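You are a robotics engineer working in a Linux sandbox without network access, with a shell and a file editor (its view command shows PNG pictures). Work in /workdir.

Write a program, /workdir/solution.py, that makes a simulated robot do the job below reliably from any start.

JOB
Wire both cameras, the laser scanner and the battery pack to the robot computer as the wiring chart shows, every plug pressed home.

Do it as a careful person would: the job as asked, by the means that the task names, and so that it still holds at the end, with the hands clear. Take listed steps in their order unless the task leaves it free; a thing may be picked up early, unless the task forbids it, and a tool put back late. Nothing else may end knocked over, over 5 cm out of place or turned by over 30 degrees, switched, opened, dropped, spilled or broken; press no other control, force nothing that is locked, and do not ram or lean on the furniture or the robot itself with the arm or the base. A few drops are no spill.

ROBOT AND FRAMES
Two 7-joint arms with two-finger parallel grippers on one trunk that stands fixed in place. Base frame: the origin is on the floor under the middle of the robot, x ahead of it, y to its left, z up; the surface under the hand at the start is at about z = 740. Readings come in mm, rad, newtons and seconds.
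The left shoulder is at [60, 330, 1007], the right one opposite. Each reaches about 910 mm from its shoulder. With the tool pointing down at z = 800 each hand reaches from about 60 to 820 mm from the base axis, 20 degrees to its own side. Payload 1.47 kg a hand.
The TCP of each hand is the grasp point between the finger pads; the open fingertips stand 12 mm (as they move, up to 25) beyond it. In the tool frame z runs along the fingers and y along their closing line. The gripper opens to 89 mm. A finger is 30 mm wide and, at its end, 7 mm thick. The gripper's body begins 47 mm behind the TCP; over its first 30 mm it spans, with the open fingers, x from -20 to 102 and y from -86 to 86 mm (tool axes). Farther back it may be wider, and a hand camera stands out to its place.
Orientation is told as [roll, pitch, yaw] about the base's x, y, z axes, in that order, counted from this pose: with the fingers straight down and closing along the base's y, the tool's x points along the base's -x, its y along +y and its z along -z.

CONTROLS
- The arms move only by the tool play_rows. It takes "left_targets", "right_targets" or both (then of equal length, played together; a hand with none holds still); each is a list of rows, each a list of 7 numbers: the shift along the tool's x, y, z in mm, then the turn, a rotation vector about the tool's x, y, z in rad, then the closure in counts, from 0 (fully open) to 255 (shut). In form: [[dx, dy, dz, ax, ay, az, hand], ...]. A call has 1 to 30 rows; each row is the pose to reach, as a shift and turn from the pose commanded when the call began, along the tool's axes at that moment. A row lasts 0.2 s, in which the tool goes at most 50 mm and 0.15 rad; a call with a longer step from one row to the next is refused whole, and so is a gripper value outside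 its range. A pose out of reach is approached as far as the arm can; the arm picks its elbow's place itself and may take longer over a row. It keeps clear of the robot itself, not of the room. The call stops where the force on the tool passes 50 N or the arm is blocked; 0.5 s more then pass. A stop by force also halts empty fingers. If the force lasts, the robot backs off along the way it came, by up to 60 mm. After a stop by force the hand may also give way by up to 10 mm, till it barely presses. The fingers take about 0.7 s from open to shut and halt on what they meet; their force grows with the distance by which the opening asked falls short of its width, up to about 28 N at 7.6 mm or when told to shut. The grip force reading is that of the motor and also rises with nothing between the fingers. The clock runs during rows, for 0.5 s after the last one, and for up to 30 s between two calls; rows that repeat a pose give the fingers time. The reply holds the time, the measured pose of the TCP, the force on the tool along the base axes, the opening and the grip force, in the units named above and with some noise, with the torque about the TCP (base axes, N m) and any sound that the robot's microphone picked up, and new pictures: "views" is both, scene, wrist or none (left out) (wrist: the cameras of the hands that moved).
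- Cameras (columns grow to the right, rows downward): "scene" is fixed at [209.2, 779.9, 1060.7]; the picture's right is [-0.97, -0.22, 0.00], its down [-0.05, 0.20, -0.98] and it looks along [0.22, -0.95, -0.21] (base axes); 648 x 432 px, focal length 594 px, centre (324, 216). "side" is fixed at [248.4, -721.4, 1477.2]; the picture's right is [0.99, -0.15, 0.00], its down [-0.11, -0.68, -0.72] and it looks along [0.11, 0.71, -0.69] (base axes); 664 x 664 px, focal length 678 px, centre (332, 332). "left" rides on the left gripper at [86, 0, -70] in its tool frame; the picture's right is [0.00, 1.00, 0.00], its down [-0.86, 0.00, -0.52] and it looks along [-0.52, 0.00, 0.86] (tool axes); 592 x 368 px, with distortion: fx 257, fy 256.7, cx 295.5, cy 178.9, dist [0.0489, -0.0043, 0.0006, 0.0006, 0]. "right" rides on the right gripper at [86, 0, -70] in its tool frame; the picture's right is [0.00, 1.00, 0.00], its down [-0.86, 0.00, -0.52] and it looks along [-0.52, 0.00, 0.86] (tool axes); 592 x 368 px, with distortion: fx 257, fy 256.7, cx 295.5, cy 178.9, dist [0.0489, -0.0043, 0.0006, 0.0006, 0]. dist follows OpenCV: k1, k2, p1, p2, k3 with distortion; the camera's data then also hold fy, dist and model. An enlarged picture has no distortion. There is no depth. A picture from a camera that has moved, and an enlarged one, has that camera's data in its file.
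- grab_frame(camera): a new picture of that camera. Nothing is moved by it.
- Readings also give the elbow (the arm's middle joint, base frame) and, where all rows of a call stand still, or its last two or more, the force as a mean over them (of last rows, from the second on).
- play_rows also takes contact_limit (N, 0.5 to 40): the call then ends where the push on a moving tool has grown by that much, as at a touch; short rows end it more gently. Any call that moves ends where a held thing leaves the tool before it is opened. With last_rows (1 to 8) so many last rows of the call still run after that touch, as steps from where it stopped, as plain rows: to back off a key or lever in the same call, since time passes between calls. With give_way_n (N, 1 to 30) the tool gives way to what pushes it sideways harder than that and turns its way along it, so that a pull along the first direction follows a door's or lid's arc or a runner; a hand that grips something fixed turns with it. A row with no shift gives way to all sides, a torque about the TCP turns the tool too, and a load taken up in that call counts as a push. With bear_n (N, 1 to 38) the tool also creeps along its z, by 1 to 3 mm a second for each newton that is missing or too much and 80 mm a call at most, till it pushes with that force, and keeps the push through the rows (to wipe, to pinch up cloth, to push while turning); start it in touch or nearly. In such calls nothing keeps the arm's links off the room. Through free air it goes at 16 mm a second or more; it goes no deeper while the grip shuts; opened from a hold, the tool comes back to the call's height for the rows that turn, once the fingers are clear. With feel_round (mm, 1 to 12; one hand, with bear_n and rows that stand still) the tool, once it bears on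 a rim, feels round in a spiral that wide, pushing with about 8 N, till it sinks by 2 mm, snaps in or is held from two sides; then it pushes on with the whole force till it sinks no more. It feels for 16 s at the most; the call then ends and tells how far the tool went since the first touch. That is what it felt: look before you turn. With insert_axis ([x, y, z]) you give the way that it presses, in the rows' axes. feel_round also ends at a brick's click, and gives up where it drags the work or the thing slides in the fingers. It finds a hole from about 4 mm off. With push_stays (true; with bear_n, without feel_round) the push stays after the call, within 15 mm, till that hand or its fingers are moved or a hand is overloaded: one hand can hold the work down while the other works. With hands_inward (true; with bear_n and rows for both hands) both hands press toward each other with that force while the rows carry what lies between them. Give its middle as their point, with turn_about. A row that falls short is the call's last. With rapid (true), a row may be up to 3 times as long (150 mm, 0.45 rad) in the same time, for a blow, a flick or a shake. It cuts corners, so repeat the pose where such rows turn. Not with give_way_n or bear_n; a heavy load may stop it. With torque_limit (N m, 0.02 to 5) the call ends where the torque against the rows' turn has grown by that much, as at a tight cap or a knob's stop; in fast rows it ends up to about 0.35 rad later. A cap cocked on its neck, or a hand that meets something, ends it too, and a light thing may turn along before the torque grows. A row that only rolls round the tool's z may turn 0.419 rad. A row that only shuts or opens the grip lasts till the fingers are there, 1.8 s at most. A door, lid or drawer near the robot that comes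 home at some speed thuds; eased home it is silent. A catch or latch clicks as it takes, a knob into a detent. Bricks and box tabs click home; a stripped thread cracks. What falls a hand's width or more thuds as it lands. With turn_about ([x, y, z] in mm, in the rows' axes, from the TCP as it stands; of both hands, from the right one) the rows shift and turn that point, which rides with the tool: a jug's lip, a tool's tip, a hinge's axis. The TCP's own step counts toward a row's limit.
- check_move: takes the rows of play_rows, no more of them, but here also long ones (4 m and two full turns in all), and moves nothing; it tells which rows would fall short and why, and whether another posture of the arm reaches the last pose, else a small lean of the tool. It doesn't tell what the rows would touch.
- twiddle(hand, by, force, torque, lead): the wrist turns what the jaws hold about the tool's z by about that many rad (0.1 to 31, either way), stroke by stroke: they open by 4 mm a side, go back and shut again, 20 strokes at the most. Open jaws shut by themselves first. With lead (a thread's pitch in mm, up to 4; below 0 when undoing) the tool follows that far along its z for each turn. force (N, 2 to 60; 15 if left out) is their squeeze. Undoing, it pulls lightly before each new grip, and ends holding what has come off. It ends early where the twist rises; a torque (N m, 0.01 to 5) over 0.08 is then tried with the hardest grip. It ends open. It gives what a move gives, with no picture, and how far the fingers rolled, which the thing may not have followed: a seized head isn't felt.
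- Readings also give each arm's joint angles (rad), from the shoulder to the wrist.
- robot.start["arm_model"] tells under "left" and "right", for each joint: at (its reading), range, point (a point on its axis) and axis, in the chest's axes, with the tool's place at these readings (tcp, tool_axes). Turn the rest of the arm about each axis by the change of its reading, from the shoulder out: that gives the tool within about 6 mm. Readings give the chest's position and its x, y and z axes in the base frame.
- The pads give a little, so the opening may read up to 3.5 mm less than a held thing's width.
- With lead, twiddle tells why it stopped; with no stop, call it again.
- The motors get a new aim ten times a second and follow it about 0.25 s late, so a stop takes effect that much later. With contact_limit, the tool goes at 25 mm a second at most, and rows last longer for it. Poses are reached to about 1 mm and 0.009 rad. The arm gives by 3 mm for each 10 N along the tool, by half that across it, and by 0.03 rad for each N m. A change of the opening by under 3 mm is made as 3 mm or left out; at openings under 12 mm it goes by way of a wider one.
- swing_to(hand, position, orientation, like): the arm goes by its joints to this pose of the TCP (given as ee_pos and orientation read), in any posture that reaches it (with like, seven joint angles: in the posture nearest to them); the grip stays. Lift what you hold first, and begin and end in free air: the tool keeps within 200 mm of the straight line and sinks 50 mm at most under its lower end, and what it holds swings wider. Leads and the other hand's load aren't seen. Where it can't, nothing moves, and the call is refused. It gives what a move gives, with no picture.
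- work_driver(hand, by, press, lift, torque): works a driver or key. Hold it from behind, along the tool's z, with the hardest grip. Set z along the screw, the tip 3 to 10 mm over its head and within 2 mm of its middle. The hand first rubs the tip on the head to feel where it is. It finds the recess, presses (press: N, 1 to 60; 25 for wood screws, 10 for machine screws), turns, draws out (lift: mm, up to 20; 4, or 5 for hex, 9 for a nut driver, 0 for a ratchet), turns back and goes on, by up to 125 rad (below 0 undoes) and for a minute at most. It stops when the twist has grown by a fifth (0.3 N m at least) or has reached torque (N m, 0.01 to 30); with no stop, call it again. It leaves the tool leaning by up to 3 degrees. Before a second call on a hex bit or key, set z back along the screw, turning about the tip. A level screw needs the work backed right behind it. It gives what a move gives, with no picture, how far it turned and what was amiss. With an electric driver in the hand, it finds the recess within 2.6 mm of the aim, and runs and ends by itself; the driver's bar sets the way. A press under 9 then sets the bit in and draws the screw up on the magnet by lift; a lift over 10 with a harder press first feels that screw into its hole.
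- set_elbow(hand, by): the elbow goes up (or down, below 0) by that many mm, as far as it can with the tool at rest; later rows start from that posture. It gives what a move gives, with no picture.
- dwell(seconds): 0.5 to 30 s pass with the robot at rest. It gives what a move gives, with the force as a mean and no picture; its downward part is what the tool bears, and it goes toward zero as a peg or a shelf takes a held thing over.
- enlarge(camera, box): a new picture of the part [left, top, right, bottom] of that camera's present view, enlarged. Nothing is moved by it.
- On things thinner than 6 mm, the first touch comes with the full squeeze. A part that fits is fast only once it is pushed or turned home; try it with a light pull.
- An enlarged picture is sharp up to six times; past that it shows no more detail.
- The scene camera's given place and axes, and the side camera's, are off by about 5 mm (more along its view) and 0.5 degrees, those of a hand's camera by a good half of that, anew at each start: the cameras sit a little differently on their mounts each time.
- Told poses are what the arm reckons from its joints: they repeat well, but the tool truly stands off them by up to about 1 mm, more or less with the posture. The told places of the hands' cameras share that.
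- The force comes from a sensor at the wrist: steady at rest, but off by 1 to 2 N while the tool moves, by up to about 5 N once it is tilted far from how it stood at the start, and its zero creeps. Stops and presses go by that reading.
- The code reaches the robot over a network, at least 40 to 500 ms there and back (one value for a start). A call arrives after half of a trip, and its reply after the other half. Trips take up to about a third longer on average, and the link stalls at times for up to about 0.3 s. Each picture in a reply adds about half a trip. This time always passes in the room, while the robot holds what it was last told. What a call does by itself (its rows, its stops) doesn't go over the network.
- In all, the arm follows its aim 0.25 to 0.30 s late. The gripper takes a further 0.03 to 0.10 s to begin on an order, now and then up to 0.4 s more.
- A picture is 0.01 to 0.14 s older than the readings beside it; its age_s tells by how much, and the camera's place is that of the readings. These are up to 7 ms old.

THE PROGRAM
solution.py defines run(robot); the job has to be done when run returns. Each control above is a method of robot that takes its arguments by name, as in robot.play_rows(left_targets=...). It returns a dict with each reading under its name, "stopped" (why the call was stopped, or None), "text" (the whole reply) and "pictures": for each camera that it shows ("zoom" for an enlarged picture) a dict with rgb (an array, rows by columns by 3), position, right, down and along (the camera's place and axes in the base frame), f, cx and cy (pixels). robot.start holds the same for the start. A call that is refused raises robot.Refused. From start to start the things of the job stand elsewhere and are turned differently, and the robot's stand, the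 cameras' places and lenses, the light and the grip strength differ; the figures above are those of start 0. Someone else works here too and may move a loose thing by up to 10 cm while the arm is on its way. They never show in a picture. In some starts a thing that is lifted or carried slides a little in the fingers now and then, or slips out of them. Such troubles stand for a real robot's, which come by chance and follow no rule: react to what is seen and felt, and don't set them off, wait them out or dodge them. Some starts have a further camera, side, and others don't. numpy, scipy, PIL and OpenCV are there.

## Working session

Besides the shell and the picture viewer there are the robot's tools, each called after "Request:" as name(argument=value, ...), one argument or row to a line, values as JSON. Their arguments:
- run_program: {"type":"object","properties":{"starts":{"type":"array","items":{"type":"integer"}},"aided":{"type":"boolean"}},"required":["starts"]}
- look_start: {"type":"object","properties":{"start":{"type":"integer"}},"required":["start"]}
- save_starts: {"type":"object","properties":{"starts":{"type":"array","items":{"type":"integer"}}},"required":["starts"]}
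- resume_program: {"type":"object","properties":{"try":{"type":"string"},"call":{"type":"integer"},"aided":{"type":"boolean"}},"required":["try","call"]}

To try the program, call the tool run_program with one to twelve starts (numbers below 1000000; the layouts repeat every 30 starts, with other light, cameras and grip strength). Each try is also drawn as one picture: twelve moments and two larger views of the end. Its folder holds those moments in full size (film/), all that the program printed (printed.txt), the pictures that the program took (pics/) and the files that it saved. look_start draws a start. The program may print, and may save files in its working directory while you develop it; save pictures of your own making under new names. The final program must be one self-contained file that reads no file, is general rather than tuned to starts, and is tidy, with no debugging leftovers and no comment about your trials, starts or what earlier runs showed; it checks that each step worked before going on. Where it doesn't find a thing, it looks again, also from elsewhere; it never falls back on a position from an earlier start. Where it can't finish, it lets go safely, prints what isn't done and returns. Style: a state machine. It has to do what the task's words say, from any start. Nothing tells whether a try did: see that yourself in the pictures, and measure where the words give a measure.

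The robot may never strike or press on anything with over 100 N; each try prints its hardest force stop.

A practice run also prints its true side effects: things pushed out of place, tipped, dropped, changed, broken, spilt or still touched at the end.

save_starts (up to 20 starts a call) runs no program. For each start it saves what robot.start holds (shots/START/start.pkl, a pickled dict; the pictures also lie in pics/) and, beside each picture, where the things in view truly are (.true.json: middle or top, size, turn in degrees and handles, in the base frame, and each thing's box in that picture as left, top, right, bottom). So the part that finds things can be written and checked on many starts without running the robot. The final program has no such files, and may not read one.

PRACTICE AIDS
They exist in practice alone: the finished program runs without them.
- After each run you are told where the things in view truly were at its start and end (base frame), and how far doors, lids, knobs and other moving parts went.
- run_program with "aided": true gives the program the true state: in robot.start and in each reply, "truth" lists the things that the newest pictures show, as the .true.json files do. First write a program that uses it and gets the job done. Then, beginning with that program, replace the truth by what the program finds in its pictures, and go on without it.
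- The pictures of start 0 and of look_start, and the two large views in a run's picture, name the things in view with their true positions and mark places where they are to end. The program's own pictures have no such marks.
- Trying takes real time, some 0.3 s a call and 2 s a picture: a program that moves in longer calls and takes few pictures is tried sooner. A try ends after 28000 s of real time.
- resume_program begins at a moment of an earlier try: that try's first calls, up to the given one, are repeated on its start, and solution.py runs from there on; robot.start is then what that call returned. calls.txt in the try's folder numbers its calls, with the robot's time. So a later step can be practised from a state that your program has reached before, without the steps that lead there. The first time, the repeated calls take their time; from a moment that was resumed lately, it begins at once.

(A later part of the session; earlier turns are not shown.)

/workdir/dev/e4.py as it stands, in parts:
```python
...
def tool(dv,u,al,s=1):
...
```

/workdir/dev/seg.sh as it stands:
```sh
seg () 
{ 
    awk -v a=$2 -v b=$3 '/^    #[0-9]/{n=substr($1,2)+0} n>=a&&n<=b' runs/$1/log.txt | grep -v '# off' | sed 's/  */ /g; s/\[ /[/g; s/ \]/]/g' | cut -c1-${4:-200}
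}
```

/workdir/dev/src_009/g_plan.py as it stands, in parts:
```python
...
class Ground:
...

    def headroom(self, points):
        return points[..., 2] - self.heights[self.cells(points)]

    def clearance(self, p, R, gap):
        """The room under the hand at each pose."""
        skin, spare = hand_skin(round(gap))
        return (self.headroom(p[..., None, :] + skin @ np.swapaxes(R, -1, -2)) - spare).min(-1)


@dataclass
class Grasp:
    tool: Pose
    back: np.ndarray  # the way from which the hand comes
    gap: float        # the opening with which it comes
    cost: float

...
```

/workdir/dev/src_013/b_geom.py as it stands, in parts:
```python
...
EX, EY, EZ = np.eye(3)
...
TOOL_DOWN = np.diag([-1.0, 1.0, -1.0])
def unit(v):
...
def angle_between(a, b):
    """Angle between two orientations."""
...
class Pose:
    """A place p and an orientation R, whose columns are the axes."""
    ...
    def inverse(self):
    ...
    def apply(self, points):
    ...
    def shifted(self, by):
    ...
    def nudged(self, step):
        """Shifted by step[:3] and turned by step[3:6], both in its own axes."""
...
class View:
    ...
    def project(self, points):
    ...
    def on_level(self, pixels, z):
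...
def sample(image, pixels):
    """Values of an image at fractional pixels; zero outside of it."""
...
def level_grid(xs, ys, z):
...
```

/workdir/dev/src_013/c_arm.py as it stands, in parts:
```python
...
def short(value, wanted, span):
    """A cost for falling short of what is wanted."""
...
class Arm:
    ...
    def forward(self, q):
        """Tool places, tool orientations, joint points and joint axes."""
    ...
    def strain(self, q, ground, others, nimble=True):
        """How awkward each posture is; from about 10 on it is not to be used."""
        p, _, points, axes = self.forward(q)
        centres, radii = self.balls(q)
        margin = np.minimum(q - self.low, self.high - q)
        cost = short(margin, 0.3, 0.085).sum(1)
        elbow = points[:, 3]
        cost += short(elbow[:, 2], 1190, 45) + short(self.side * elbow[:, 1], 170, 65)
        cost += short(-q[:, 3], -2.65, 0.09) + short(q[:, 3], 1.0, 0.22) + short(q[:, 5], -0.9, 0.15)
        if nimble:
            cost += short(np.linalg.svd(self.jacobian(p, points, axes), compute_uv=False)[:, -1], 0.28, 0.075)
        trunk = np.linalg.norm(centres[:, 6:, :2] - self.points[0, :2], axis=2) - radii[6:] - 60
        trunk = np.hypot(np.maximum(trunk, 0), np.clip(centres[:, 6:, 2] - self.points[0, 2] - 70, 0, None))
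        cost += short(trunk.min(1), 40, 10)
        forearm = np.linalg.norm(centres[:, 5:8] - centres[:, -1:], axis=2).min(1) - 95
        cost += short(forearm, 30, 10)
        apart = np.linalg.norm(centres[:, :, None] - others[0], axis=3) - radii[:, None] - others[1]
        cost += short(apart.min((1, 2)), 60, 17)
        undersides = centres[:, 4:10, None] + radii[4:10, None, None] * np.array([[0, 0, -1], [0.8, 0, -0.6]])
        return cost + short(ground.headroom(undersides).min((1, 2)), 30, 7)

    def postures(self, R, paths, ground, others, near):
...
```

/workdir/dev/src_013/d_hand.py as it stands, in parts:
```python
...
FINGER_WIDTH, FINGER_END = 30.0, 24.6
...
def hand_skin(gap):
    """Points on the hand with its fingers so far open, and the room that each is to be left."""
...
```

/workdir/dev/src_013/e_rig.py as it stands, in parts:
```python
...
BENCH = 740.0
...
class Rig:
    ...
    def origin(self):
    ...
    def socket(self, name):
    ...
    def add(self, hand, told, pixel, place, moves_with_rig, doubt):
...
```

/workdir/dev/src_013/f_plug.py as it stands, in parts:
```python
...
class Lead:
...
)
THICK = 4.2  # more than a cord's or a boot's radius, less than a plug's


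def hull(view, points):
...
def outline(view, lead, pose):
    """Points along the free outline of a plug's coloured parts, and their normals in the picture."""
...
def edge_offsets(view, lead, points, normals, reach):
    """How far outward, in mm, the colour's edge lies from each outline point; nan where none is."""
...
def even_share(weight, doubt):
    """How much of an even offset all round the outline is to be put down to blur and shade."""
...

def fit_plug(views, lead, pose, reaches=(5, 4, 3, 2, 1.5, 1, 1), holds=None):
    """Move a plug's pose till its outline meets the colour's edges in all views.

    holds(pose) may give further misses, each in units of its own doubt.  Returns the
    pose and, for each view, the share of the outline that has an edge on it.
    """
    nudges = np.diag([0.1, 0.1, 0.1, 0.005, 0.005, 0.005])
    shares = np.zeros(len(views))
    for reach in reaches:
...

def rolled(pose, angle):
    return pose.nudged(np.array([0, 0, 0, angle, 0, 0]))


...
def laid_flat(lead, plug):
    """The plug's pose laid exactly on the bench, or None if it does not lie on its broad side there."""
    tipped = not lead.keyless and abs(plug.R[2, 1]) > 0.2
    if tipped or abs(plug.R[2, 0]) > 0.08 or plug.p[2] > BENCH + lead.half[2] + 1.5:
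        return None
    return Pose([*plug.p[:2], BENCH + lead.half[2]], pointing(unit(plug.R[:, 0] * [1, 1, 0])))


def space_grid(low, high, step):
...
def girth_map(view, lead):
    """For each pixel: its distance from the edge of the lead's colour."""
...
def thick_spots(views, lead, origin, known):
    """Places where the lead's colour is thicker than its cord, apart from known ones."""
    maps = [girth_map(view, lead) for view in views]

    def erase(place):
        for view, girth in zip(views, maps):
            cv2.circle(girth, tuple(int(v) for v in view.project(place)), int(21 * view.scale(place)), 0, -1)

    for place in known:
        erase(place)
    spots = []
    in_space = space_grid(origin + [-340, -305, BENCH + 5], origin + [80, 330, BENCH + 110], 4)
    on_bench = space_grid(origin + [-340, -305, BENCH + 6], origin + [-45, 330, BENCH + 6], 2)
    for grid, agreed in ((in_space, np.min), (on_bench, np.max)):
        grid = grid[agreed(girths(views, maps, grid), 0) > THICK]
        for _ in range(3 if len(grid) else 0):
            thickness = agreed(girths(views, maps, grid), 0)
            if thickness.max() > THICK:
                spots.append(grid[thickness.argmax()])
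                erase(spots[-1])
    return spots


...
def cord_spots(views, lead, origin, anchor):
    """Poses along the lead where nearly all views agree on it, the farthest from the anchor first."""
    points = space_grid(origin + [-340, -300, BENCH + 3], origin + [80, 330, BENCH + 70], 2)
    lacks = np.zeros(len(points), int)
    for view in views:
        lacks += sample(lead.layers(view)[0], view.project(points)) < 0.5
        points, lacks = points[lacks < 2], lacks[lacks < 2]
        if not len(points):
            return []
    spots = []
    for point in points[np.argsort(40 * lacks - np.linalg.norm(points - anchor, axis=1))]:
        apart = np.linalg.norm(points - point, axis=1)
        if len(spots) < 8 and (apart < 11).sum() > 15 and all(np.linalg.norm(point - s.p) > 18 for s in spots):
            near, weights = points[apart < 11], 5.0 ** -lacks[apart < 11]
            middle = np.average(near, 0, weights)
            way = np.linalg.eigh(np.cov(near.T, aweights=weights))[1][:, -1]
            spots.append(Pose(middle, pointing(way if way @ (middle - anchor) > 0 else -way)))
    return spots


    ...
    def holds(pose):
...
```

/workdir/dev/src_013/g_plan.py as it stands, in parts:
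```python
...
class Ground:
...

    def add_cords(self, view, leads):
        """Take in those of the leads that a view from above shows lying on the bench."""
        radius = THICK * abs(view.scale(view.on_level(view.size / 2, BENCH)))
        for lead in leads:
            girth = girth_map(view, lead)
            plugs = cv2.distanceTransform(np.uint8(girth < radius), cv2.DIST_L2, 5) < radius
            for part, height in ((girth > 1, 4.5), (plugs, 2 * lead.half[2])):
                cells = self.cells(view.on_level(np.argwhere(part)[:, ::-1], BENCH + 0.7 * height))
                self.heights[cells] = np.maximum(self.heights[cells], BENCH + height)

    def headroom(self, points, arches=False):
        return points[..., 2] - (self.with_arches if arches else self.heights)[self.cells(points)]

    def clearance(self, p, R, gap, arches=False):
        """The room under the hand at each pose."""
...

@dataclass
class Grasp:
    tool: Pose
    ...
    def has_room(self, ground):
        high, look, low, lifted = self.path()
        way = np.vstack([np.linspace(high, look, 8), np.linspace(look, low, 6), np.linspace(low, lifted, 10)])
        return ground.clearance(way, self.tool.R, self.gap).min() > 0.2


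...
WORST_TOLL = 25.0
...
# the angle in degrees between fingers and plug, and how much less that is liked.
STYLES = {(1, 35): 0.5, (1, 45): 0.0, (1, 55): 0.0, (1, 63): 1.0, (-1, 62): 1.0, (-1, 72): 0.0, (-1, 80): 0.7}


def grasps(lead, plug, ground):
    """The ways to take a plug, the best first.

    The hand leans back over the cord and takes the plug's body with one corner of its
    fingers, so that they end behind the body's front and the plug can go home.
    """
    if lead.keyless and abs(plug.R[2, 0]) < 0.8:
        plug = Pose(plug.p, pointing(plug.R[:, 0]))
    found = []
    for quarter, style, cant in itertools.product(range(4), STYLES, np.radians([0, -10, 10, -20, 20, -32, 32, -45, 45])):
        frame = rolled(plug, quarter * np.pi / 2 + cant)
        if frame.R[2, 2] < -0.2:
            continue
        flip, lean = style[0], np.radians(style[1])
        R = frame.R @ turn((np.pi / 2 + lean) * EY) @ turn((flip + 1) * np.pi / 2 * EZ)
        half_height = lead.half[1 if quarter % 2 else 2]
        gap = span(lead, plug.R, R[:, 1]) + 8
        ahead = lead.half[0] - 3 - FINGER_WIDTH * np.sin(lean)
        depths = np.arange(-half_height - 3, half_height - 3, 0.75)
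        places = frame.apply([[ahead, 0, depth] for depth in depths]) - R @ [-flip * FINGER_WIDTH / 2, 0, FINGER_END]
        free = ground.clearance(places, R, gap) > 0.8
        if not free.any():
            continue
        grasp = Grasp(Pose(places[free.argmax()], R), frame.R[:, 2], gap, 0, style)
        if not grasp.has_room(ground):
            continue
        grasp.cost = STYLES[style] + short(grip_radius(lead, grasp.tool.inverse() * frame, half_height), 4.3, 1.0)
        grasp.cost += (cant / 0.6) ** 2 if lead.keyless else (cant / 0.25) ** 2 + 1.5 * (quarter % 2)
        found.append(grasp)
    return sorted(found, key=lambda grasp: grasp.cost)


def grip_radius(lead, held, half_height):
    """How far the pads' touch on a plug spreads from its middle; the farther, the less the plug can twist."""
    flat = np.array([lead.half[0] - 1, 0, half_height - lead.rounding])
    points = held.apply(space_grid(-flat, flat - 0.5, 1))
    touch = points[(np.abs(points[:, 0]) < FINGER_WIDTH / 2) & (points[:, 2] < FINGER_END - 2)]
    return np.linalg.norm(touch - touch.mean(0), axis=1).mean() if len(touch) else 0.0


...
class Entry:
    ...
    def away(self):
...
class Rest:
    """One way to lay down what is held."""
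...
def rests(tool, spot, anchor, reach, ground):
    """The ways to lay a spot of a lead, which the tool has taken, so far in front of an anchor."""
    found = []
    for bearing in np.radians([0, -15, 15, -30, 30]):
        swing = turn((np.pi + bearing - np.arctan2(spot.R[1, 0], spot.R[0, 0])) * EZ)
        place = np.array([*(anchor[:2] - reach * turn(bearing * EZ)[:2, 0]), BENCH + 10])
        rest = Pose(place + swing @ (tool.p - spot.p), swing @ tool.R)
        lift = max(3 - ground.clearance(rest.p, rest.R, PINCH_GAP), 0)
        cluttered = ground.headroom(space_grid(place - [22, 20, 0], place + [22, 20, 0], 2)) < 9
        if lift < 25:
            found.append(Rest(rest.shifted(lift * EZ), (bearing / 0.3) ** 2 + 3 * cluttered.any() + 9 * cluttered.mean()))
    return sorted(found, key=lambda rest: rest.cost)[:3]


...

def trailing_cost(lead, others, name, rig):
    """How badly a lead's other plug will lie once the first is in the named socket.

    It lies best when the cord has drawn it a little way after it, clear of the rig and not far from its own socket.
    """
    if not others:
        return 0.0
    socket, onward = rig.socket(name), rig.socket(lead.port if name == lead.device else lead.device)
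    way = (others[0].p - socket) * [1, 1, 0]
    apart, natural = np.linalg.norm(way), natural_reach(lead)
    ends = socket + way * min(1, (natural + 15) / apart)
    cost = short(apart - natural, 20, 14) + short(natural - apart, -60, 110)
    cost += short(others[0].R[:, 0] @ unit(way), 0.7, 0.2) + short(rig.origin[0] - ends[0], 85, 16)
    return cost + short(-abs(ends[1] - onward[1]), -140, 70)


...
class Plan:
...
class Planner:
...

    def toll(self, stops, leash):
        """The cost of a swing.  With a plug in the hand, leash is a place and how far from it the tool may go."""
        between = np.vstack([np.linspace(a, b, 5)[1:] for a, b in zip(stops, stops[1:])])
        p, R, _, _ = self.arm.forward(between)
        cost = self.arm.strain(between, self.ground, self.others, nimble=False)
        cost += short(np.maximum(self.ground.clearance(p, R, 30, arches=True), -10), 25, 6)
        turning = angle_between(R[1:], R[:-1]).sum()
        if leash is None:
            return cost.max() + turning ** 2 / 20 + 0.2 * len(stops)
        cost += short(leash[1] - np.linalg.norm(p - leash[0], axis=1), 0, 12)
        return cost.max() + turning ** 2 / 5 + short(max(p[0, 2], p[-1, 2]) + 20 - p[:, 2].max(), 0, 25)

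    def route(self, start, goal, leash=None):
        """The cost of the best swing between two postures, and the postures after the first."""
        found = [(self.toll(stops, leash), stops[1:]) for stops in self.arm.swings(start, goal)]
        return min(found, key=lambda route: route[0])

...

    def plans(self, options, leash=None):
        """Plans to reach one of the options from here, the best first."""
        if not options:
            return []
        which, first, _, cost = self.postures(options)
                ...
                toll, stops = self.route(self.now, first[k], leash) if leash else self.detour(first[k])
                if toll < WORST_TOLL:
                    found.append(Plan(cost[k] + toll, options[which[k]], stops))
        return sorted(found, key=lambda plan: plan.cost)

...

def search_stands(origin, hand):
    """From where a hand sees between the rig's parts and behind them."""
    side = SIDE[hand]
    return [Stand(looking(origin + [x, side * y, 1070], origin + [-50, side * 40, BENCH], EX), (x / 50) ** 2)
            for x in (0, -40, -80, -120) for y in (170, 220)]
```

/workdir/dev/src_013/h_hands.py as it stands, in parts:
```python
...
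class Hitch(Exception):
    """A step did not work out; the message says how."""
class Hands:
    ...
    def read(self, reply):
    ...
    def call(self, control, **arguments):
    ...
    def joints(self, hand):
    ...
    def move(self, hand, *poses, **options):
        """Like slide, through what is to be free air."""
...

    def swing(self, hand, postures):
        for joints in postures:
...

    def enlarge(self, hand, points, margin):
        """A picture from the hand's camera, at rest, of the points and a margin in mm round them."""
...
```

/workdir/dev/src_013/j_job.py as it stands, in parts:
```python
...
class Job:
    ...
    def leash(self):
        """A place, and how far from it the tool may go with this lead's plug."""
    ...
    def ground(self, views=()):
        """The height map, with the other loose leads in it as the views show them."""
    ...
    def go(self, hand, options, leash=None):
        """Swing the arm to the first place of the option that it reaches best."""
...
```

```bash
cd /workdir && . dev/seg.sh; seg 013_start3 535 566 230; grep '# off' runs/013_start3/log.txt | tail -12
```

```text
 #536 play_ l t889 p[315.8 209.2 1063.7] q[-0.5 -0.6 0.3 2.4 0.7 1.8 2.8] F[-0.6 0. -0.8] M[-9. -3. 5.] gap26.0 
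 #537 swing l t891 p[404.3 128. 992.6] q[-0. -0.1 0.4 2. 0.2 1.4 2.6] F[-0.3 0. -0.3] M[-3. 0. -1.] gap26.0 
 #538 swing l t894 p[400.4 -133.1 909.7] q[0.5 0.4 0.5 1.7 -0.3 1. 2.4] F[-0.1 0.2 -0.1] M[-2. 0. -1.] gap26.0 
 #539 play_ l t897 p[399.7 -134. 801.5] q[0.6 0.6 0.4 1.8 -0.4 0.8 2.4] F[0.4 0. -0.6] M[0. 6. 0.] gap26.0 
 close p[-70.7 -52.5 747.7] d[-30 -91 -29] roll2 cost0.0 (-1, 72) p[-3.7 -0. 23.8] lean-72.0 yaw-0.0 roll-0.0 [0.99] true-est[-0.6 -0. 0.3] d073
 #541 play_ l t899 p[403.3 -130.4 785.8] q[0.6 0.6 0.4 1.8 -0.3 0.7 2.4] F[0.5 0.3 -0.4] M[-5. 9. 0.] gap26.0 
 #542 play_ l t901 p[405.4 -126.1 772.3] q[0.6 0.6 0.4 1.8 -0.4 0.7 2.4] F[0. 0. -0.1] M[1. 2. 0.] gap26.0 
 #543 play_ l t903 p[405.4 -126.2 772.5] q[0.6 0.6 0.4 1.8 -0.4 0.7 2.4] F[0.2 0. 0.1] M[0. 4. 0.] gap17.1 
 #544 play_ l t906 p[405.1 -126.3 850.3] q[0.5 0.5 0.5 1.8 -0.3 0.9 2.3] F[-0.4 0.1 -0.9] M[-2. -4. -1.] gap17.1 
 held p[-4.1 -0. 24.] lean-71.3 yaw-0.1 roll-1.6 gap 17.1 [0.99] true-est[-0.5 0.5 0.5] d074
 #546 swing l t908 p[407.3 -92.1 857.9] q[0.8 0.5 0.4 1.9 -1. 1.2 2.4] F[0. -0.2 0.] M[3. -3. 1.] gap17.1 
 #547 swing l t910 p[408.7 -57.9 864.2] q[0.9 0.3 0.4 2.3 -1.8 1.2 2.6] F[-0.1 0.5 0.2] M[1. -3. -6.] gap17.1 
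 #548 play_ l t912 p[453.8 -59.5 859.] q[0.8 0.4 0.3 2.3 -1.9 1.1 2.6] F[-0.1 0.1 0.5] M[3. 0. 0.] gap17.1 
 sockets 1 origin [475.2 -77.9 0.9] CAM B[0.4 0.1 0.1]
 entry head0 away [-1. 0.] cost0.0
 #550 play_ l t914 p[454.3 -59.2 839.6] q[0.8 0.4 0.3 2.3 -1.9 1.2 2.6] F[0.4 0.5 0.3] M[1. 0. -7.] gap17.1 
 held p[-3.9 0.1 23.9] lean-71.7 yaw0.0 roll-1.8 gap 17.1 [0.93] true-est[-0.7 0.9 0.2] d075
 #552 play_ l t916 p[454.5 -59. 832.9] q[0.8 0.5 0.3 2.2 -1.9 1.2 2.6] F[0. 0. 0.3] M[3. -2. 0.] gap17.1 
 #553 play_ l t918 p[454.7 -58.9 826.3] q[0.8 0.5 0.3 2.2 -2. 1.2 2.7] F[-0.3 -0.2 0.9] M[3. -2. 4.] gap17.1 
 #554 play_ l t920 p[455.2 -61.2 823.3] q[0.8 0.5 0.3 2.2 -2. 1.2 2.7] F[1.2 -1.5 5.6] M[-1. -12. -5.] gap17.1 
 #555 play_ l t922 p[455.7 -61.6 822.] q[0.8 0.5 0.3 2.2 -2. 1.2 2.7] F[-0.9 0.6 8.7] M[0. -13. 2.] gap17.1 
 #556 play_ l t923 p[455.7 -61.7 821.9] q[0.8 0.5 0.3 2.2 -2. 1.2 2.7] F[-4.5 2.7 14.1] M[3. -13. 4.] gap17.1 
 press 1 back_out at [-0.4 -0.2 3.2] -0.3@5 0.9@8 1.0@13 end [-1.9 2.8] [4.3 -2.8]
 #557 play_ l t925 p[455.6 -61.1 825.6] q[0.8 0.5 0.3 2.2 -2. 1.2 2.7] F[0.1 0.1 0.2] M[4. 0. 4.] gap17.1 
 #558 play_ l t926 p[455.9 -59.2 826.] q[0.8 0.5 0.3 2.2 -2. 1.2 2.7] F[-0.2 0.2 0.9] M[1. 0. -5.] gap17.1 
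 #559 play_ l t928 p[455.9 -62.1 823.] q[0.8 0.5 0.3 2.2 -2. 1.2 2.7] F[0.6 -2.2 4.8] M[-6. -15. -10.] gap17.1 
 #560 play_ l t930 p[456.5 -62.8 821.8] q[0.8 0.5 0.3 2.2 -2. 1.2 2.7] F[-0.8 -1.1 8.6] M[-2. -9. -5.] gap17.1 
 #561 play_ l t932 p[456.4 -63. 821.7] q[0.8 0.5 0.3 2.2 -2. 1.2 2.7] F[-4.3 3.5 14.7] M[6. -12. 4.] gap17.1 
 press 2 back_out at [-1.7 0.1 2.9] -0.0@4 1.1@8 1.2@14 end [-2.7 4.] [4.2 -3.2]
 #562 play_ l t933 p[456.6 -62.9 824.5] q[0.8 0.5 0.3 2.2 -2. 1.2 2.7] F[0. 0.4 0.] M[4. -6. 0.] gap17.1 
 #563 play_ l t935 p[453. -59.6 825.8] q[0.8 0.5 0.3 2.2 -2. 1.2 2.7] F[0.8 0. 0.5] M[4. -1. 1.] gap17.1 
 #564 play_ l t937 p[453.8 -60.4 824.5] q[0.8 0.5 0.3 2.2 -2. 1.2 2.7] F[-0.7 1.3 8.3] M[10. -22. 5.] gap17.1 
 #565 play_ l t938 p[454.3 -60.4 824.2] q[0.8 0.5 0.3 2.2 -2. 1.2 2.7] F[-2.1 2.1 12.3] M[11. -26. 3.] gap17.1 
 press 3 back_out at [1.2 0.6 2.7] -1.6@8 -1.4@12 end [-0.6 1.4] [3. -2.]
 #566 play_ l t940 p[454.3 -60.4 826.9] q[0.8 0.5 0.3 2.2 -2. 1.2 2.7] F[0.3 0.3 0.] M[2. -3. -4.] gap17.1 
    # off [ 1.1 -2.6  4.2]
    # off [ 2.3 -3.7  4.5]
    # off [ 1.5 -2.5  6.9]
    # off [-0.1 -0.8 -0.1]
    # off [-0.1 -0.7  0.2]
    # off [ 0.6 -1.8  2.4]
    # off [ 0.4 -1.6  4.8]
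    # off [ 0.4 -0.2 -0.5]
    # off [ 1.  -0.9  0.5]
    # off [ 2.5 -0.4  3.9]
    # off [ 2.1 -0.9  5.9]
    # off [ 0.8 -0.5 -0.5]
```

```bash
cd /workdir && ls runs/013_start3/ | tail -30; ls runs/013_start3/pics | tail -8; ls runs/013_start3/film
```

```text
k041_held.pkl
k042_fail_measure_hold.pkl
k044_far.pkl
k045_close.pkl
k046_held.pkl
k047_held.pkl
k053_far.pkl
k055_far.pkl
k056_close.pkl
k057_held.pkl
k058_held.pkl
k060_far.pkl
k061_close.pkl
k062_held.pkl
k063_held.pkl
k065_far.pkl
k067_far.pkl
k068_close.pkl
k069_held.pkl
k070_held.pkl
k072_far.pkl
k073_close.pkl
k074_held.pkl
k075_held.pkl
k076_held.pkl
k077_held.pkl
log.txt
pics
printed.txt
solution.py
605_zoom.json
605_zoom.png
607_zoom.json
607_zoom.png
634_zoom.json
634_zoom.png
659_zoom.json
659_zoom.png
00_0s.png
01_37s.png
02_75s.png
03_126s.png
04_176s.png
05_245s.png
06_341s.png
07_470s.png
08_610s.png
09_754s.png
10_880s.png
11_1027s.png
```

```bash
cd /workdir && ls runs/013_start3/pics | sort -n | tail -12 | tr '\n' ' '; cat dev/mont.py; python dev/mont.py /tmp/m.jpg 2 0.75 runs/013_start3/d075_held.jpg runs/013_start3/d077_held.jpg $(ls runs/013_start3/pics/*.png | sort | tail -4 | head -1) runs/013_start3/d071_far.jpg
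```

```text
596_zoom.json 596_zoom.png 601_zoom.json 601_zoom.png 605_zoom.json 605_zoom.png 607_zoom.json 607_zoom.png 634_zoom.json 634_zoom.png 659_zoom.json 659_zoom.png import sys, cv2, numpy as np
def mont(ims, cols, scale=1.0, labels=None):
    ims=[cv2.resize(i,None,fx=scale,fy=scale,interpolation=cv2.INTER_AREA if scale<1 else cv2.INTER_CUBIC) if scale!=1 else i.copy() for i in ims]
    h=max(i.shape[0] for i in ims); w=max(i.shape[1] for i in ims)
    rows=(len(ims)+cols-1)//cols
    out=np.zeros((rows*h,cols*w,3),np.uint8)
    for k,i in enumerate(ims):
        if i.ndim==2: i=cv2.cvtColor(i,cv2.COLOR_GRAY2BGR)
        if labels: cv2.putText(i,str(labels[k]),(4,16),0,0.55,(0,255,255),2)
        out[k//cols*h:k//cols*h+i.shape[0],k%cols*w:k%cols*w+i.shape[1]]=i
    return out
if __name__=='__main__':
    out,cols,scale=sys.argv[1],int(sys.argv[2]),float(sys.argv[3])
    fs=sys.argv[4:]
    cv2.imwrite(out,mont([cv2.imread(f) for f in fs],cols,scale,['/'.join(f.split('/')[-3:]).replace('/pics','').replace('.png','') for f in fs]))
```

View /tmp/m.jpg

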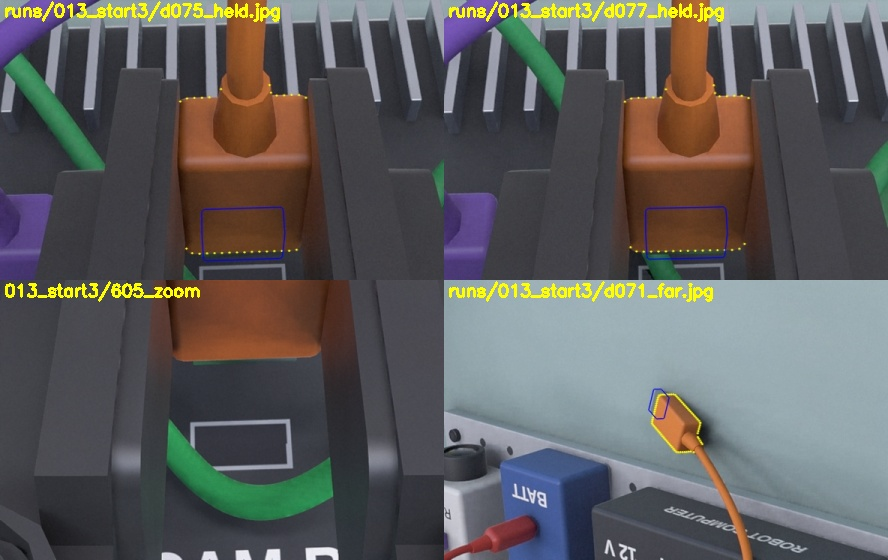

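```bash
cd /workdir && . dev/seg.sh; seg 013_start7 74 92 210; echo; seg 013_start2 318 340 210; cat dev/o6.py | head -50
```

```text
 #75 play_ r t97 p[465.8 -265.1 1062.3] q[1.6 -0.9 -1.3 1.9 -0.2 1.5 -2.8] F[0.6 -0.4 0.1] M[0. 3. 5.] gap20.0 
 #76 swing r t99 p[484.1 -235.3 1024.1] q[1.1 -0.5 -0.8 2.3 -0.3 1. -2.1] F[0.1 -0.1 0.] M[3. 1. 1.] gap20.0 
 #77 swing r t101 p[502. -206.4 985.8] q[0.5 -0.1 -0. 2.2 -0.5 1.1 -1.4] F[0.7 -0.1 -0.2] M[3. 11. -3.] gap20.0 
 #78 swing r t102 p[519.7 -177.3 947.9] q[-0. 0.2 0.6 1.9 -0.6 1.3 -0.9] F[0.3 -0.1 -0.6] M[2. 5. -3.] gap20.0 
 #79 swing r t104 p[537.3 -148. 909.8] q[-0.5 0.6 1.2 1.8 -0.6 1.3 -0.4] F[0.5 -0.4 -0.2] M[6. 8. -2.] gap20.0 
 #80 play_ r t106 p[537.1 -148.6 801.7] q[-0.4 0.7 1. 1.9 -0.8 1.1 -0.3] F[0.3 -0.5 -0.3] M[7. 5. -1.] gap20.0 
 close p[-91.7 -179.8 746.4] d[-33 -95 0] roll0 cost8.6 (-1, 80) p[-3.9 -0. 25.8] lean-80.0 yaw-0.0 roll10.0 [0.93] true-est[0.4 0.9 0.2] d010
 #82 play_ r t108 p[542.8 -152.2 784.1] q[-0.4 0.9 1. 1.7 -0.7 1.2 -0.4] F[0. -0.2 -0.3] M[1. 2. -1.] gap20.0 
 #83 play_ r t110 p[540.4 -151.2 770.] q[-0.4 0.9 0.9 1.7 -0.7 1.2 -0.4] F[0.2 -0.4 -0.2] M[5. 4. -2.] gap20.0 
 #84 play_ r t111 p[540.6 -151.2 770.4] q[-0.4 0.9 0.9 1.7 -0.7 1.2 -0.4] F[0.2 -0.2 0.2] M[-2. 0. 0.] gap11.9 
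 #85 play_ r t113 p[540.1 -151.3 850.2] q[-0.5 0.8 1.1 1.7 -0.6 1.4 -0.5] F[0.1 -0.4 -0.2] M[4. 2. -2.] gap11.9 
 held p[-3.6 0.3 25.5] lean-80.8 yaw0.3 roll9.0 gap 11.9 [0.82] true-est[0.2 -0.4 -0.1] d011
!! carry: the right arm finds no way
!! lay_down: the right arm finds no way
 #87 play_ r t115 p[540.1 -151.3 849.9] q[-0.5 0.8 1.1 1.7 -0.6 1.4 -0.5] F[0. -0.3 0.] M[4. 1. -2.] gap24.1 
 #88 play_ r t117 p[546. -147.8 949.1] q[-0.4 0.7 1.1 1.5 -0.5 1.6 -0.5] F[0.1 -0.3 -0.2] M[3. 2. -2.] gap24.1 
 #89 swing r t119 p[526.7 -177.5 977.5] q[0. 0.3 0.5 1.7 -0.5 1.5 -1.1] F[0.1 -0.1 0.2] M[3. 2. -1.] gap24.1 
 #90 swing r t120 p[505.9 -206.8 1005.3] q[0.5 -0.1 -0.1 2.1 -0.4 1.1 -1.6] F[0.5 -0.2 -0.7] M[2. 8. -2.] gap24.1 
 #91 swing r t122 p[486.3 -235.8 1034.1] q[1.1 -0.4 -0.8 2.2 -0.3 1. -2.2] F[0.4 -0.8 0.3] M[10. 3. 3.] gap24.1 
 #92 swing r t123 p[466.3 -265.2 1062.4] q[1.6 -0.9 -1.3 1.9 -0.2 1.5 -2.8] F[0.8 -0.8 -0.2] M[4. 6. 6.] gap24.1 
 plug red p[-141. -104.8 746.2] d[-98 -18 0] roll-20 [0.96, 0.7] true-est[0.7 -0.1 1.4] d012
#97 TASK red 12 V left y-105 plan4.6 grasp0.7 (-1, 80) p[-4.3 -0. 23.6] lean-80.0 yaw-0.0 roll0.0 cpu1.1

 #319 play_ r t395 p[315.6 -264.8 1063.5] q[-0.3 -0.5 0. 2.3 0.6 1.8 2.8] F[-0.2 -0.2 -0.4] M[7. 0. -5.] gap24.0 
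 #320 swing r t397 p[369.3 -213.9 1048.] q[0. -0.4 0. 2.2 0.4 1.5 2.1] F[-0.2 -0.1 -0.3] M[3. -1. -3.] gap24.0 
 #321 swing r t398 p[409.5 -116.2 1045.1] q[0.4 -0.3 0. 2.1 0.3 1.3 1.4] F[-0.3 -0.2 0.1] M[4. -4. -2.] gap24.0 
 #322 swing r t400 p[403.6 24.4 1054.1] q[0.7 -0.1 0.1 2. 0.1 1. 0.7] F[0.1 0.1 -0.1] M[1. 1. -1.] gap24.0 
 #323 swing r t402 p[320.9 183.5 1071.3] q[0.9 0. 0.2 1.9 -0. 0.8 0.] F[-0.2 -0.2 -0.4] M[7. -3. -1.] gap24.0 
 #324 swing r t404 p[339.6 65.4 1018.] q[1.6 -0.4 -0.5 2.5 -1.3 0.6 0.2] F[0.1 0.7 -0.5] M[-2. -3. -7.] gap24.0 
 #325 swing r t406 p[359.1 -52.1 964.] q[1.4 -0.7 -0.7 2.8 -1.5 0.4 -1.] F[0. 0.5 -0.3] M[-1. -2. -5.] gap24.0 
 #326 swing r t409 p[377.8 -168.9 910.2] q[1.8 0.6 -1.7 2.2 -2.3 -1. -0.9] F[-0.1 0.6 -0.2] M[-6. -1. -1.] gap24.0 
 #327 play_ r t410 p[378.4 -169.7 800.6] q[1.5 0.6 -1.3 2.4 -2.1 -0.7 -1.1] F[0. 0.3 -0.1] M[-3. 0. -1.] gap24.0 
 close p[-89.6 -188.3 744.5] d[88 47 0] roll0 cost0.7 (-1, 80) p[-3.9 0. 24.4] lean-80.0 yaw0.0 roll-0.0 [0.97] true-est[-0.7 0.3 0.] d051
 #329 play_ r t412 p[378.7 -170.4 782.7] q[1.4 0.6 -1.3 2.4 -2.1 -0.7 -1.1] F[-0.1 0.4 -0.2] M[-5. -2. -1.] gap24.0 
 #330 play_ r t414 p[378.3 -170. 768.8] q[1.4 0.6 -1.2 2.4 -2. -0.6 -1.2] F[-0.1 0.3 0.] M[-3. -1. -1.] gap24.0 
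 #331 play_ r t415 p[378.4 -170. 768.8] q[1.4 0.6 -1.2 2.4 -2. -0.6 -1.2] F[-0.2 0.2 -0.1] M[-2. -3. -1.] gap16.8 
 #332 play_ r t417 p[378.2 -169.8 850.3] q[1.7 0.6 -1.5 2.3 -2.2 -0.8 -0.9] F[-0.1 0.2 -0.4] M[-1. -3. -1.] gap16.8 
 held p[-3.9 -0. 24.9] lean-79.3 yaw-0.1 roll-0.3 gap 16.8 [0.98] true-est[0.1 -0.8 0.5] d052
 #334 swing r t420 p[386.9 -90.1 852.6] q[2.1 0.6 -1.6 2.3 -2.3 -0.5 -0.] F[-0.4 0.2 -0.4] M[-2. -6. -1.] gap17.2 
!! carry: swing_to was refused: it found no way there; nothing moved
 #335 swing r t421 p[384.8 -135.4 846.7] q[1.9 0.6 -1.6 2.3 -2.3 -0.7 -0.5] F[0. 0.6 -0.2] M[-5. -2. -4.] gap16.8 
 #336 swing r t422 p[378.3 -170.1 850.5] q[1.7 0.6 -1.5 2.3 -2.3 -0.8 -0.9] F[-0.1 0.4 -0.4] M[-3. -3. -2.] gap16.8 
 #337 play_ r t424 p[378.4 -170.2 795.3] q[1.5 0.6 -1.3 2.4 -2.1 -0.7 -1.1] F[-0.3 0.5 -0.3] M[-5. -6. -1.] gap16.8 
 #338 play_ r t426 p[378.1 -170.2 770.9] q[1.4 0.6 -1.2 2.4 -2. -0.6 -1.1] F[0.1 0.3 -0.2] M[-2. 1. -1.] gap16.8 
#338 DONE lay_down
 #339 play_ r t427 p[378.1 -170. 771.] q[1.4 0.6 -1.2 2.4 -2. -0.6 -1.1] F[-0.1 0.2 -0.1] M[-1. 0. 0.] gap24.0 
 #340 play_ r t430 p[373.7 -172.4 949.7] q[1.9 0.6 -1.8 2.2 -2.4 -1.1 -0.8] F[-0.2 0.1 -0.5] M[2. -3. -1.] gap24.0 
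from o3 import *
run,s,k,o,home='012',0,48,(475,-28),['12 V','BATT','LASER']
_,H,G=setup(s); K=pickle.load(open(glob.glob(f'/workdir/runs/{run}_start{s}/k{k:03d}_*.pkl')[0],'rb'))
L=[l for l in LEADS if l.name==K['lead'][1]][0]; P=Pose(*K['pose'][1:]); o=np.array([*o,0.]); G=Ground(o,home)
op=grasps(L,P,G); W=ways_in(L,P,op,o+SOCKETS['NET'][0],G)
for g,E in W:
  print(g.style,g.cost,g.tool.R[:,2],[e.away() for e in E])
  for h in HANDS:
    pl=Planner(H,h,G); a=pl.postures([g]); b=pl.postures(E); print('  ',h,len(a[3]) and a[3].min(),len(b[3]) and b[3].min(), len(a[3]) and len(b[3]) and (travel(a[2],b[1]).min(), pl.route(a[2][a[3].argmin()],b[1][b[3].argmin()],(o,np.inf))[0]))
```

```bash
cd /workdir && cat dev/o1.py dev/o3.py; ls dev
```

```text
from p1 import *
import time
class FH:
    def __init__(s,st): s.arms={h:Arm(st,h) for h in HANDS}; s.q={h:np.array(st[h+'_joint angles']) for h in HANDS}; s.hubs={h:[s.q[h],*HUBS] for h in HANDS}
    def joints(s,h): return s.q[h]
def setup(i):
    b=[t for t in truth(i) if t['name']=='battery'][0]['centre']; o=np.array([b[0]+80,b[1]+352,0.]); H=FH(start(i)); G=Ground(o)
    for h in HANDS:
        p=Planner(H,h,G).plans([watch_stand(o,h)])
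        if not p: print(i,'no watch',h)
        else: H.q[h]=p[0].postures[-1]
    return o,H,G
if __name__=='__main__':
  for i in eval(sys.argv[1]):
    o,H,G=setup(i); t=time.time(); row=[]
    for L in LEADS:
        Ps=sorted([P for l,P,_ in tplugs(i) if l is L],key=lambda P:P.p[1]); row.append('|%s%.0f'%(L.name[0],Ps[0].p[0]-o[0]))
        for n,P in enumerate(Ps):
          op=None
          for s in (L.port,L.device):
            tc=trailing_cost(L,[Ps[1-n]],s,Rig(o))
            if tc>12: continue
            op=op or grasps(L,P,G); W=fit_for(L,P,op,o+SOCKETS[s][0],G)
            pl=[Planner(H,h,G).grasp_plans(W,(o,np.inf)) for h in HANDS]
            row.append('-+'[n]+s.replace(' ','')+'%.0f:'%tc+'/'.join('-' if not p else '%.0f%s'%(p[0].cost,'ab'[p[0].option.style[0]<0]) for p in pl))
    print(i,o[:2],*row,round(time.time()-t),flush=True)
from o1 import *
def terms(self,q,ground,others):
    p,R,points,axes=self.forward(q); centres,radii=self.balls(q); T={}
    margin=np.minimum(q-self.low,self.high-q); T['lim']=short(margin,0.3,0.085).sum(1); elbow=points[:,3]
    T['ez']=short(elbow[:,2],1190,45); T['ey']=short(self.side*elbow[:,1],170,65)
    T['q4']=short(-q[:,3],-2.65,0.09)+short(q[:,3],1.0,0.22); T['q6']=short(q[:,5],-0.9,0.15)
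    T['nim']=short(np.linalg.svd(self.jacobian(p,points,axes),compute_uv=False)[:,-1],0.28,0.075)
    trunk=np.linalg.norm(centres[:,6:,:2]-self.points[0,:2],axis=2)-radii[6:]-60
    trunk=np.hypot(np.maximum(trunk,0),np.clip(centres[:,6:,2]-self.points[0,2]-70,0,None)); T['trunk']=short(trunk.min(1),40,10)
    T['fore']=short(np.linalg.norm(centres[:,5:8]-centres[:,-1:],axis=2).min(1)-95,30,10)
    apart=np.linalg.norm(centres[:,:,None]-others[0],axis=3)-radii[:,None]-others[1]; T['apart']=short(apart.min((1,2)),60,17)
    u=centres[:,4:10,None]+radii[4:10,None,None]*np.array([[0,0,-1],[0.8,0,-0.6]]); T['gr']=short(ground.headroom(u).min((1,2)),30,7)
    return T
def why(P,op,n=3):
    A=P.arm; seeds=np.vstack([P.now,A.seeds]); rows=[]
    for k,o in enumerate(op):
      for j,pl in enumerate(o.path()):
        q,ok=A.solve(np.tile(pl,(len(seeds),1)),np.tile(o.tool.R,(len(seeds),1,1)),seeds); q=q[ok]
        if not len(q): print('unreach'); continue
        T=terms(A,q,P.ground,P.others); c=sum(T.values()); i=c.argmin()
        print(k,j,len(q),q[i].round(1),{a:round(float(b[i]),1) for a,b in T.items() if b[i]>0.5},'route %.0f'%P.route(P.now,q[i])[1])
if __name__=='__main__':
  print(Arm(start(0),'left').low,Arm(start(0),'left').high)
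  for i,h in ((1,'left'),(3,'right')):
    o,H,G=setup(i); P=Planner(H,h,G); print(i,H.q)
    why(P,[Stand(looking(o+[x,SIDE[h]*y,960],o+[-70,0,BENCH],-EX)) for x in (-110,-70) for y in (-30,20,70)])
  o,H,G=setup(1); L=LEADS[2]
  import importlib; src=open('o2.py').read().split('for i in (0')[0].replace('from o1 import *',''); exec(src)
  for h in HANDS: print(h); why(Planner(H,h,G),ents(L,heldpose(L,1,0.8),o+SOCKETS['LEFT'][0],G)+ents(L,heldpose(L,-1,1.15),o+SOCKETS['LEFT'][0],G))
base0.py
build.sh
c1.py
dbg.py
e1.py
e2.py
e3.py
e4.py
e5.py
f1.py
guard.py
h1.py
h2.py
k1.py
kin.py
lib.py
mk.sh
mont.py
o1.py
o2.py
o3.py
o4.py
o5.py
o6.py
out
p1.py
p2.py
p3.py
q1.py
r1.py
s1.py
s2.py
s3.py
s4.py
seg.sh
show.sh
src_009
src_012
src_013
t1.py
t2.py
t3.py
t4.py
t5.py
u.py
undef.py
v1.py
w1.py
w2.py
w3.py
w4.py
x1.py
x2.py
```

```bash
cd /workdir && python - <<'EOF'
import re
def sub(path, old, new, count=1):
    s=open(path).read()
    assert s.count(old)>=1, (path, old[:60])
    assert count!=1 or s.count(old)==1, ('multi', path, old[:60])
    open(path,'w').write(s.replace(old,new))
F='src/f_plug.py'
s=open(F).read()
a=s.index('def fit_plug('); b=s.index('def rolled(')
new='''def edge_rows(view, lead, pose, reach):
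    """How well a plug's outline meets the colour's edges, from 0 to 1, and weighted equations for a better fit.

    Their columns stand for a nudge of the plug, a shift across the picture, and the edge's offset.
    """
    points, normals = outline(view, lead, pose) if view.scale(pose.p) > 0 else ([], [])
    if len(points) < 8:
        return 0.0, np.zeros((0, 9))
    offsets = edge_offsets(view, lead, points, normals, reach)
    scale, found = view.scale(pose.p), np.isfinite(offsets)
    doubt = np.hypot(0.8 / scale, 0.1)
    points, normals, offsets = points[found], normals[found], offsets[found]
    moved = np.array([view.project((pose.nudged(nudge) * pose.inverse()).apply(points)) for nudge in NUDGES])
    slopes = ((moved - view.project(points)) * normals).sum(2).T / scale / NUDGES.diagonal()
    weight = 0.35 / doubt / np.hypot(1, offsets / max(reach / 3, doubt)) ** 1.5
    rows = np.column_stack([slopes, normals, offsets]) * weight[:, None]
    rows -= np.outer(weight, weight @ rows) * even_share(weight, doubt)
    return np.exp(-0.5 * (offsets / (doubt + 0.15)) ** 2).sum() / len(found), rows


def fit_plug(views, lead, pose, reaches=(5, 4, 3, 2, 1.5, 1, 1), holds=None):
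    """Move a plug's pose till its outline meets the colour's edges in all views.

    Two cameras may disagree a little.  holds(pose) may give further misses, each in units of its own
    doubt.  Returns the pose and, for each view, the share of the outline that has an edge on it.
    """
    count = len(views)
    shares, shifts, firmness = np.zeros(count), np.zeros((count, 2)), 1.5 if count > 1 else 100
    for reach in reaches:
        system = [np.column_stack([np.diag([0.3, 0.3, 0.3, 4, 4, 4] + 2 * count * [firmness]),
                                   np.append(np.zeros(6), -firmness * shifts)])]
        for n, view in enumerate(views):
            shares[n], rows = edge_rows(view, lead, pose.shifted(view.camera.R[:, :2] @ shifts[n]), reach)
            system.append(np.column_stack([rows[:, :6], np.kron(np.eye(count)[[n]], rows[:, 6:8]), rows[:, 8]]))
        if holds:
            miss = holds(pose)
            slopes = np.array([holds(pose.nudged(nudge)) - miss for nudge in NUDGES]).T / NUDGES.diagonal()
            system.append(np.column_stack([slopes, np.zeros((len(miss), 2 * count)), -miss]))
        system = np.vstack(system)
        step = np.linalg.lstsq(system[:, :-1], system[:, -1], rcond=None)[0]
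        pose, shifts = pose.nudged(step), shifts + step[6:].reshape(count, 2)
    return pose, shares


'''
open(F,'w').write(s[:a]+new+s[b:])
sub(F,"THICK = 4.2  # more than a cord's or a boot's radius, less than a plug's\n","THICK = 4.2  # more than a cord's or a boot's radius, less than a plug's\nNUDGES = np.diag([0.1, 0.1, 0.1, 0.005, 0.005, 0.005])\n")
sub(F,"plug.p[2] > BENCH + lead.half[2] + 1.5","plug.p[2] > BENCH + lead.half[2] + 2.5")
sub(F,"origin + [80, 330, BENCH + 110], 4)","origin + [80, 290, BENCH + 110], 4)")
sub(F,"origin + [-45, 330, BENCH + 6], 2)","origin + [-45, 290, BENCH + 6], 2)")
sub(F,"origin + [80, 330, BENCH + 70], 2)","origin + [80, 280, BENCH + 70], 2)")

G='src/g_plan.py'
s=open(G).read()
a=s.index('    def add_cords('); b=s.index('    def headroom(')
new='''    def add_cords(self, view, leads):
        """Take in those of the leads that a view from above shows lying on the bench in front of the rig."""
        radius = THICK * abs(view.scale(view.on_level(view.size / 2, BENCH)))
        front = self.heights[90:410, 380:1000]
        cord_pixels, plug_pixels = (view.project(level_grid(self.corner[0] + np.arange(90, 410),
                                                            self.corner[1] + np.arange(380, 1000), BENCH + z))
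                                    for z in (2.5, 7))
        for lead in leads:
            girth = girth_map(view, lead)
            plugs = cv2.distanceTransform(np.uint8(girth < radius), cv2.DIST_L2, 5) < radius
            front[:] = np.maximum(front, BENCH + 4.5 * (sample(girth, cord_pixels) > 0.7))
            front[:] = np.maximum(front, BENCH + 2 * lead.half[2] * (sample(np.float32(plugs), plug_pixels) > 0.5))

'''
open(G,'w').write(s[:a]+new+s[b:])
sub(G,"return ground.clearance(way, self.tool.R, self.gap).min() > 0.2","return ground.clearance(way, self.tool.R, self.gap).min() > -0.25")
sub(G,"""    for quarter, style, cant in itertools.product(range(4), STYLES, np.radians([0, -10, 10, -20, 20, -32, 32, -45, 45])):
""","""    for quarter, style, cant in itertools.product(range(4), STYLES, CANTS):
""")
sub(G,"(-1, 80): 0.7}\n","(-1, 80): 0.7}\nCANTS = np.radians([0, -10, 10, -20, 20, -32, 32, -45, 45])\n")
sub(G,"np.arange(-half_height - 3, half_height - 3, 0.75)","np.arange(-half_height - 3, half_height - 3, 0.4)")
sub(G,"free = ground.clearance(places, R, gap) > 0.8","free = ground.clearance(places, R, gap) > -0.2")
sub(G,"""        grasp.cost = STYLES[style] + short(grip_radius(lead, grasp.tool.inverse() * frame, half_height), 4.3, 1.0)
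""","""        area, spread = pad_touch(lead, grasp.tool.inverse() * frame)
        grasp.cost = STYLES[style] + short(area, 36, 7) + short(spread, 4.3, 1.0)
""")
s=open(G).read()
a=s.index('def grip_radius('); b=s.index('@dataclass\nclass Entry')
new='''def pad_touch(lead, held):
    """The area in which a pad touches a plug that is held so, and how far it spreads from its middle.

    The larger both are, the less the plug can twist or get away.
    """
    way = unit(held.R[:, 0] * [1, 0, 1])
    across = np.cross(way, EY)
    half_height = lead.half[1] if abs(across @ held.R[:, 1]) > 0.7 else lead.half[2]
    flat = np.array([lead.half[0] - 1, half_height - lead.rounding, 0])
    points = held.p + space_grid(-flat, flat - 0.5, 1) @ [way, across, EY]
    touch = points[(np.abs(points[:, 0]) < FINGER_WIDTH / 2) & (points[:, 2] < FINGER_END - 2)]
    return len(touch), np.linalg.norm(touch - touch.mean(0), axis=1).mean() if len(touch) else 0.0


'''
open(G,'w').write(s[:a]+new+s[b:])
sub(G,"""            found.append(Rest(rest.shifted(lift * EZ), (bearing / 0.3) ** 2 + 3 * cluttered.any() + 9 * cluttered.mean()))
""","""            cost = (bearing / 0.3) ** 2 + 3 * cluttered.any() + 9 * cluttered.mean()
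            found.append(Rest(rest.shifted(lift * EZ), cost))
""")
sub(G,"def trailing_cost(lead, others, name, rig):","def trailing_cost(lead, plug, others, name, rig):")
sub(G,"""    It lies best when the cord has drawn it a little way after it, clear of the rig and not far from its own socket.
""","""    It lies best when the cord has drawn it a little way after it, clear of the rig and not far from its own
    socket.  A plug that is carried toward the other pushes that ahead of it, which must not go off the bench.
""")
sub(G,"""    return cost + short(-abs(ends[1] - onward[1]), -140, 70)
""","""    pushed = others[0].p[1] + 0.5 * (socket[1] - plug.p[1]) - rig.origin[1]
    return cost + short(-abs(ends[1] - onward[1]), -140, 70) + short(-abs(pushed + 10), -255, 12)
""")
s=open(G).read()
a=s.index('    def toll('); b=s.index('    def route(')
new='''    def toll(self, stops, leash):
        """The cost of a swing.  With a plug in the hand, leash is a place and how far from it the tool may go."""
        between = np.vstack([np.linspace(a, b, 5)[1:] for a, b in zip(stops, stops[1:])])
        p, R, _, _ = self.arm.forward(between)
        room, room_to_arches = self.ground.clearances(p, R, 30)
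        cost = self.arm.strain(between, self.ground, self.others, nimble=False)
        cost += short(room, 25, 8) + short(room, 8, 0.8) + short(np.maximum(room_to_arches, -10), 25, 9)
        turning = angle_between(R[1:], R[:-1]).sum()
        if leash is None:
            return cost.max() + turning ** 2 / 20 + 0.2 * len(stops)
        cost += short(leash[1] - np.linalg.norm(p - leash[0], axis=1), 0, 12)
        ends = p[[0, -1], 2]
        cost += short(ends.max() + 20 - p[:, 2], 0, 25) + short(p[:, 2], ends.min() - 10, 15)
        return cost.max() + turning ** 2 / 5

'''
open(G,'w').write(s[:a]+new+s[b:])
s=open(G).read()
a=s.index('    def headroom('); b=s.index('@dataclass\nclass Grasp')
new='''    def headroom(self, points):
        return points[..., 2] - self.heights[self.cells(points)]

    def clearances(self, p, R, gap):
        """The room under the hand at each pose: to what stands there, and to the cords that arch over it."""
        skin, spare = hand_skin(round(gap))
        points = p[..., None, :] + skin @ np.swapaxes(R, -1, -2)
        cells = self.cells(points)
        return [(points[..., 2] - spare - heights[cells]).min(-1) for heights in (self.heights, self.with_arches)]

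    def clearance(self, p, R, gap):
        return self.clearances(p, R, gap)[0]


'''
open(G,'w').write(s[:a]+new+s[b:])
sub(G,'''    def plans(self, options, leash=None):
        """Plans to reach one of the options from here, the best first."""''','''    def plans(self, options, leash=None, worst_toll=WORST_TOLL):
        """Plans to reach one of the options from here, the best first."""''')
sub(G,"""                if toll < WORST_TOLL:
                    found.append(Plan(cost[k] + toll""","""                if toll < worst_toll:
                    found.append(Plan(cost[k] + toll""")
sub(G,"EX))\n\n\n\ndef search_stands","EX))\n\n\ndef search_stands")
sub('src/c_arm.py',"        return cost + short(ground.headroom(undersides).min((1, 2)), 30, 7)\n","        room = ground.headroom(undersides).min((1, 2))\n        return cost + short(room, 30, 7) + short(room, 4, 0.6)\n")

H='src/h_hands.py'
s=open(H).read()
a=s.index('    def swing('); b=s.index('    def enlarge(')
new='''    def swing(self, hand, joints):
        """Swing the arm to a posture; returns whether the robot found a way there."""
        (p,), (R,), _, _ = self.arms[hand].forward(joints[None])
        orientation = Rotation.from_matrix(R @ TOOL_DOWN).as_euler("xyz")
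        try:
            reply = self.call("swing_to", hand=hand, position=p.tolist(), orientation=orientation.tolist(),
                              like=joints.tolist())
        except Hitch:
            return False
        self.aims[hand] = self.pose(hand) if reply["stopped"] else Pose(p, R)
        self.unsettled.add(hand)
        if reply["stopped"] or np.linalg.norm(self.pose(hand).p - p) > 15:
            raise Hitch(f"the {hand} arm's swing was cut short ({reply['stopped']})")
        return True

    def trace(self, hand, joints):
        """Lead the tool by rows along the way that a swing to a posture would take it."""
        places, orientations, _, _ = self.arms[hand].forward(np.linspace(self.joints(hand), joints, 4)[1:])
        self.move(hand, *map(Pose, places, orientations))

'''
open(H,'w').write(s[:a]+new+s[b:])
EOF
```

```text
(no output)
```

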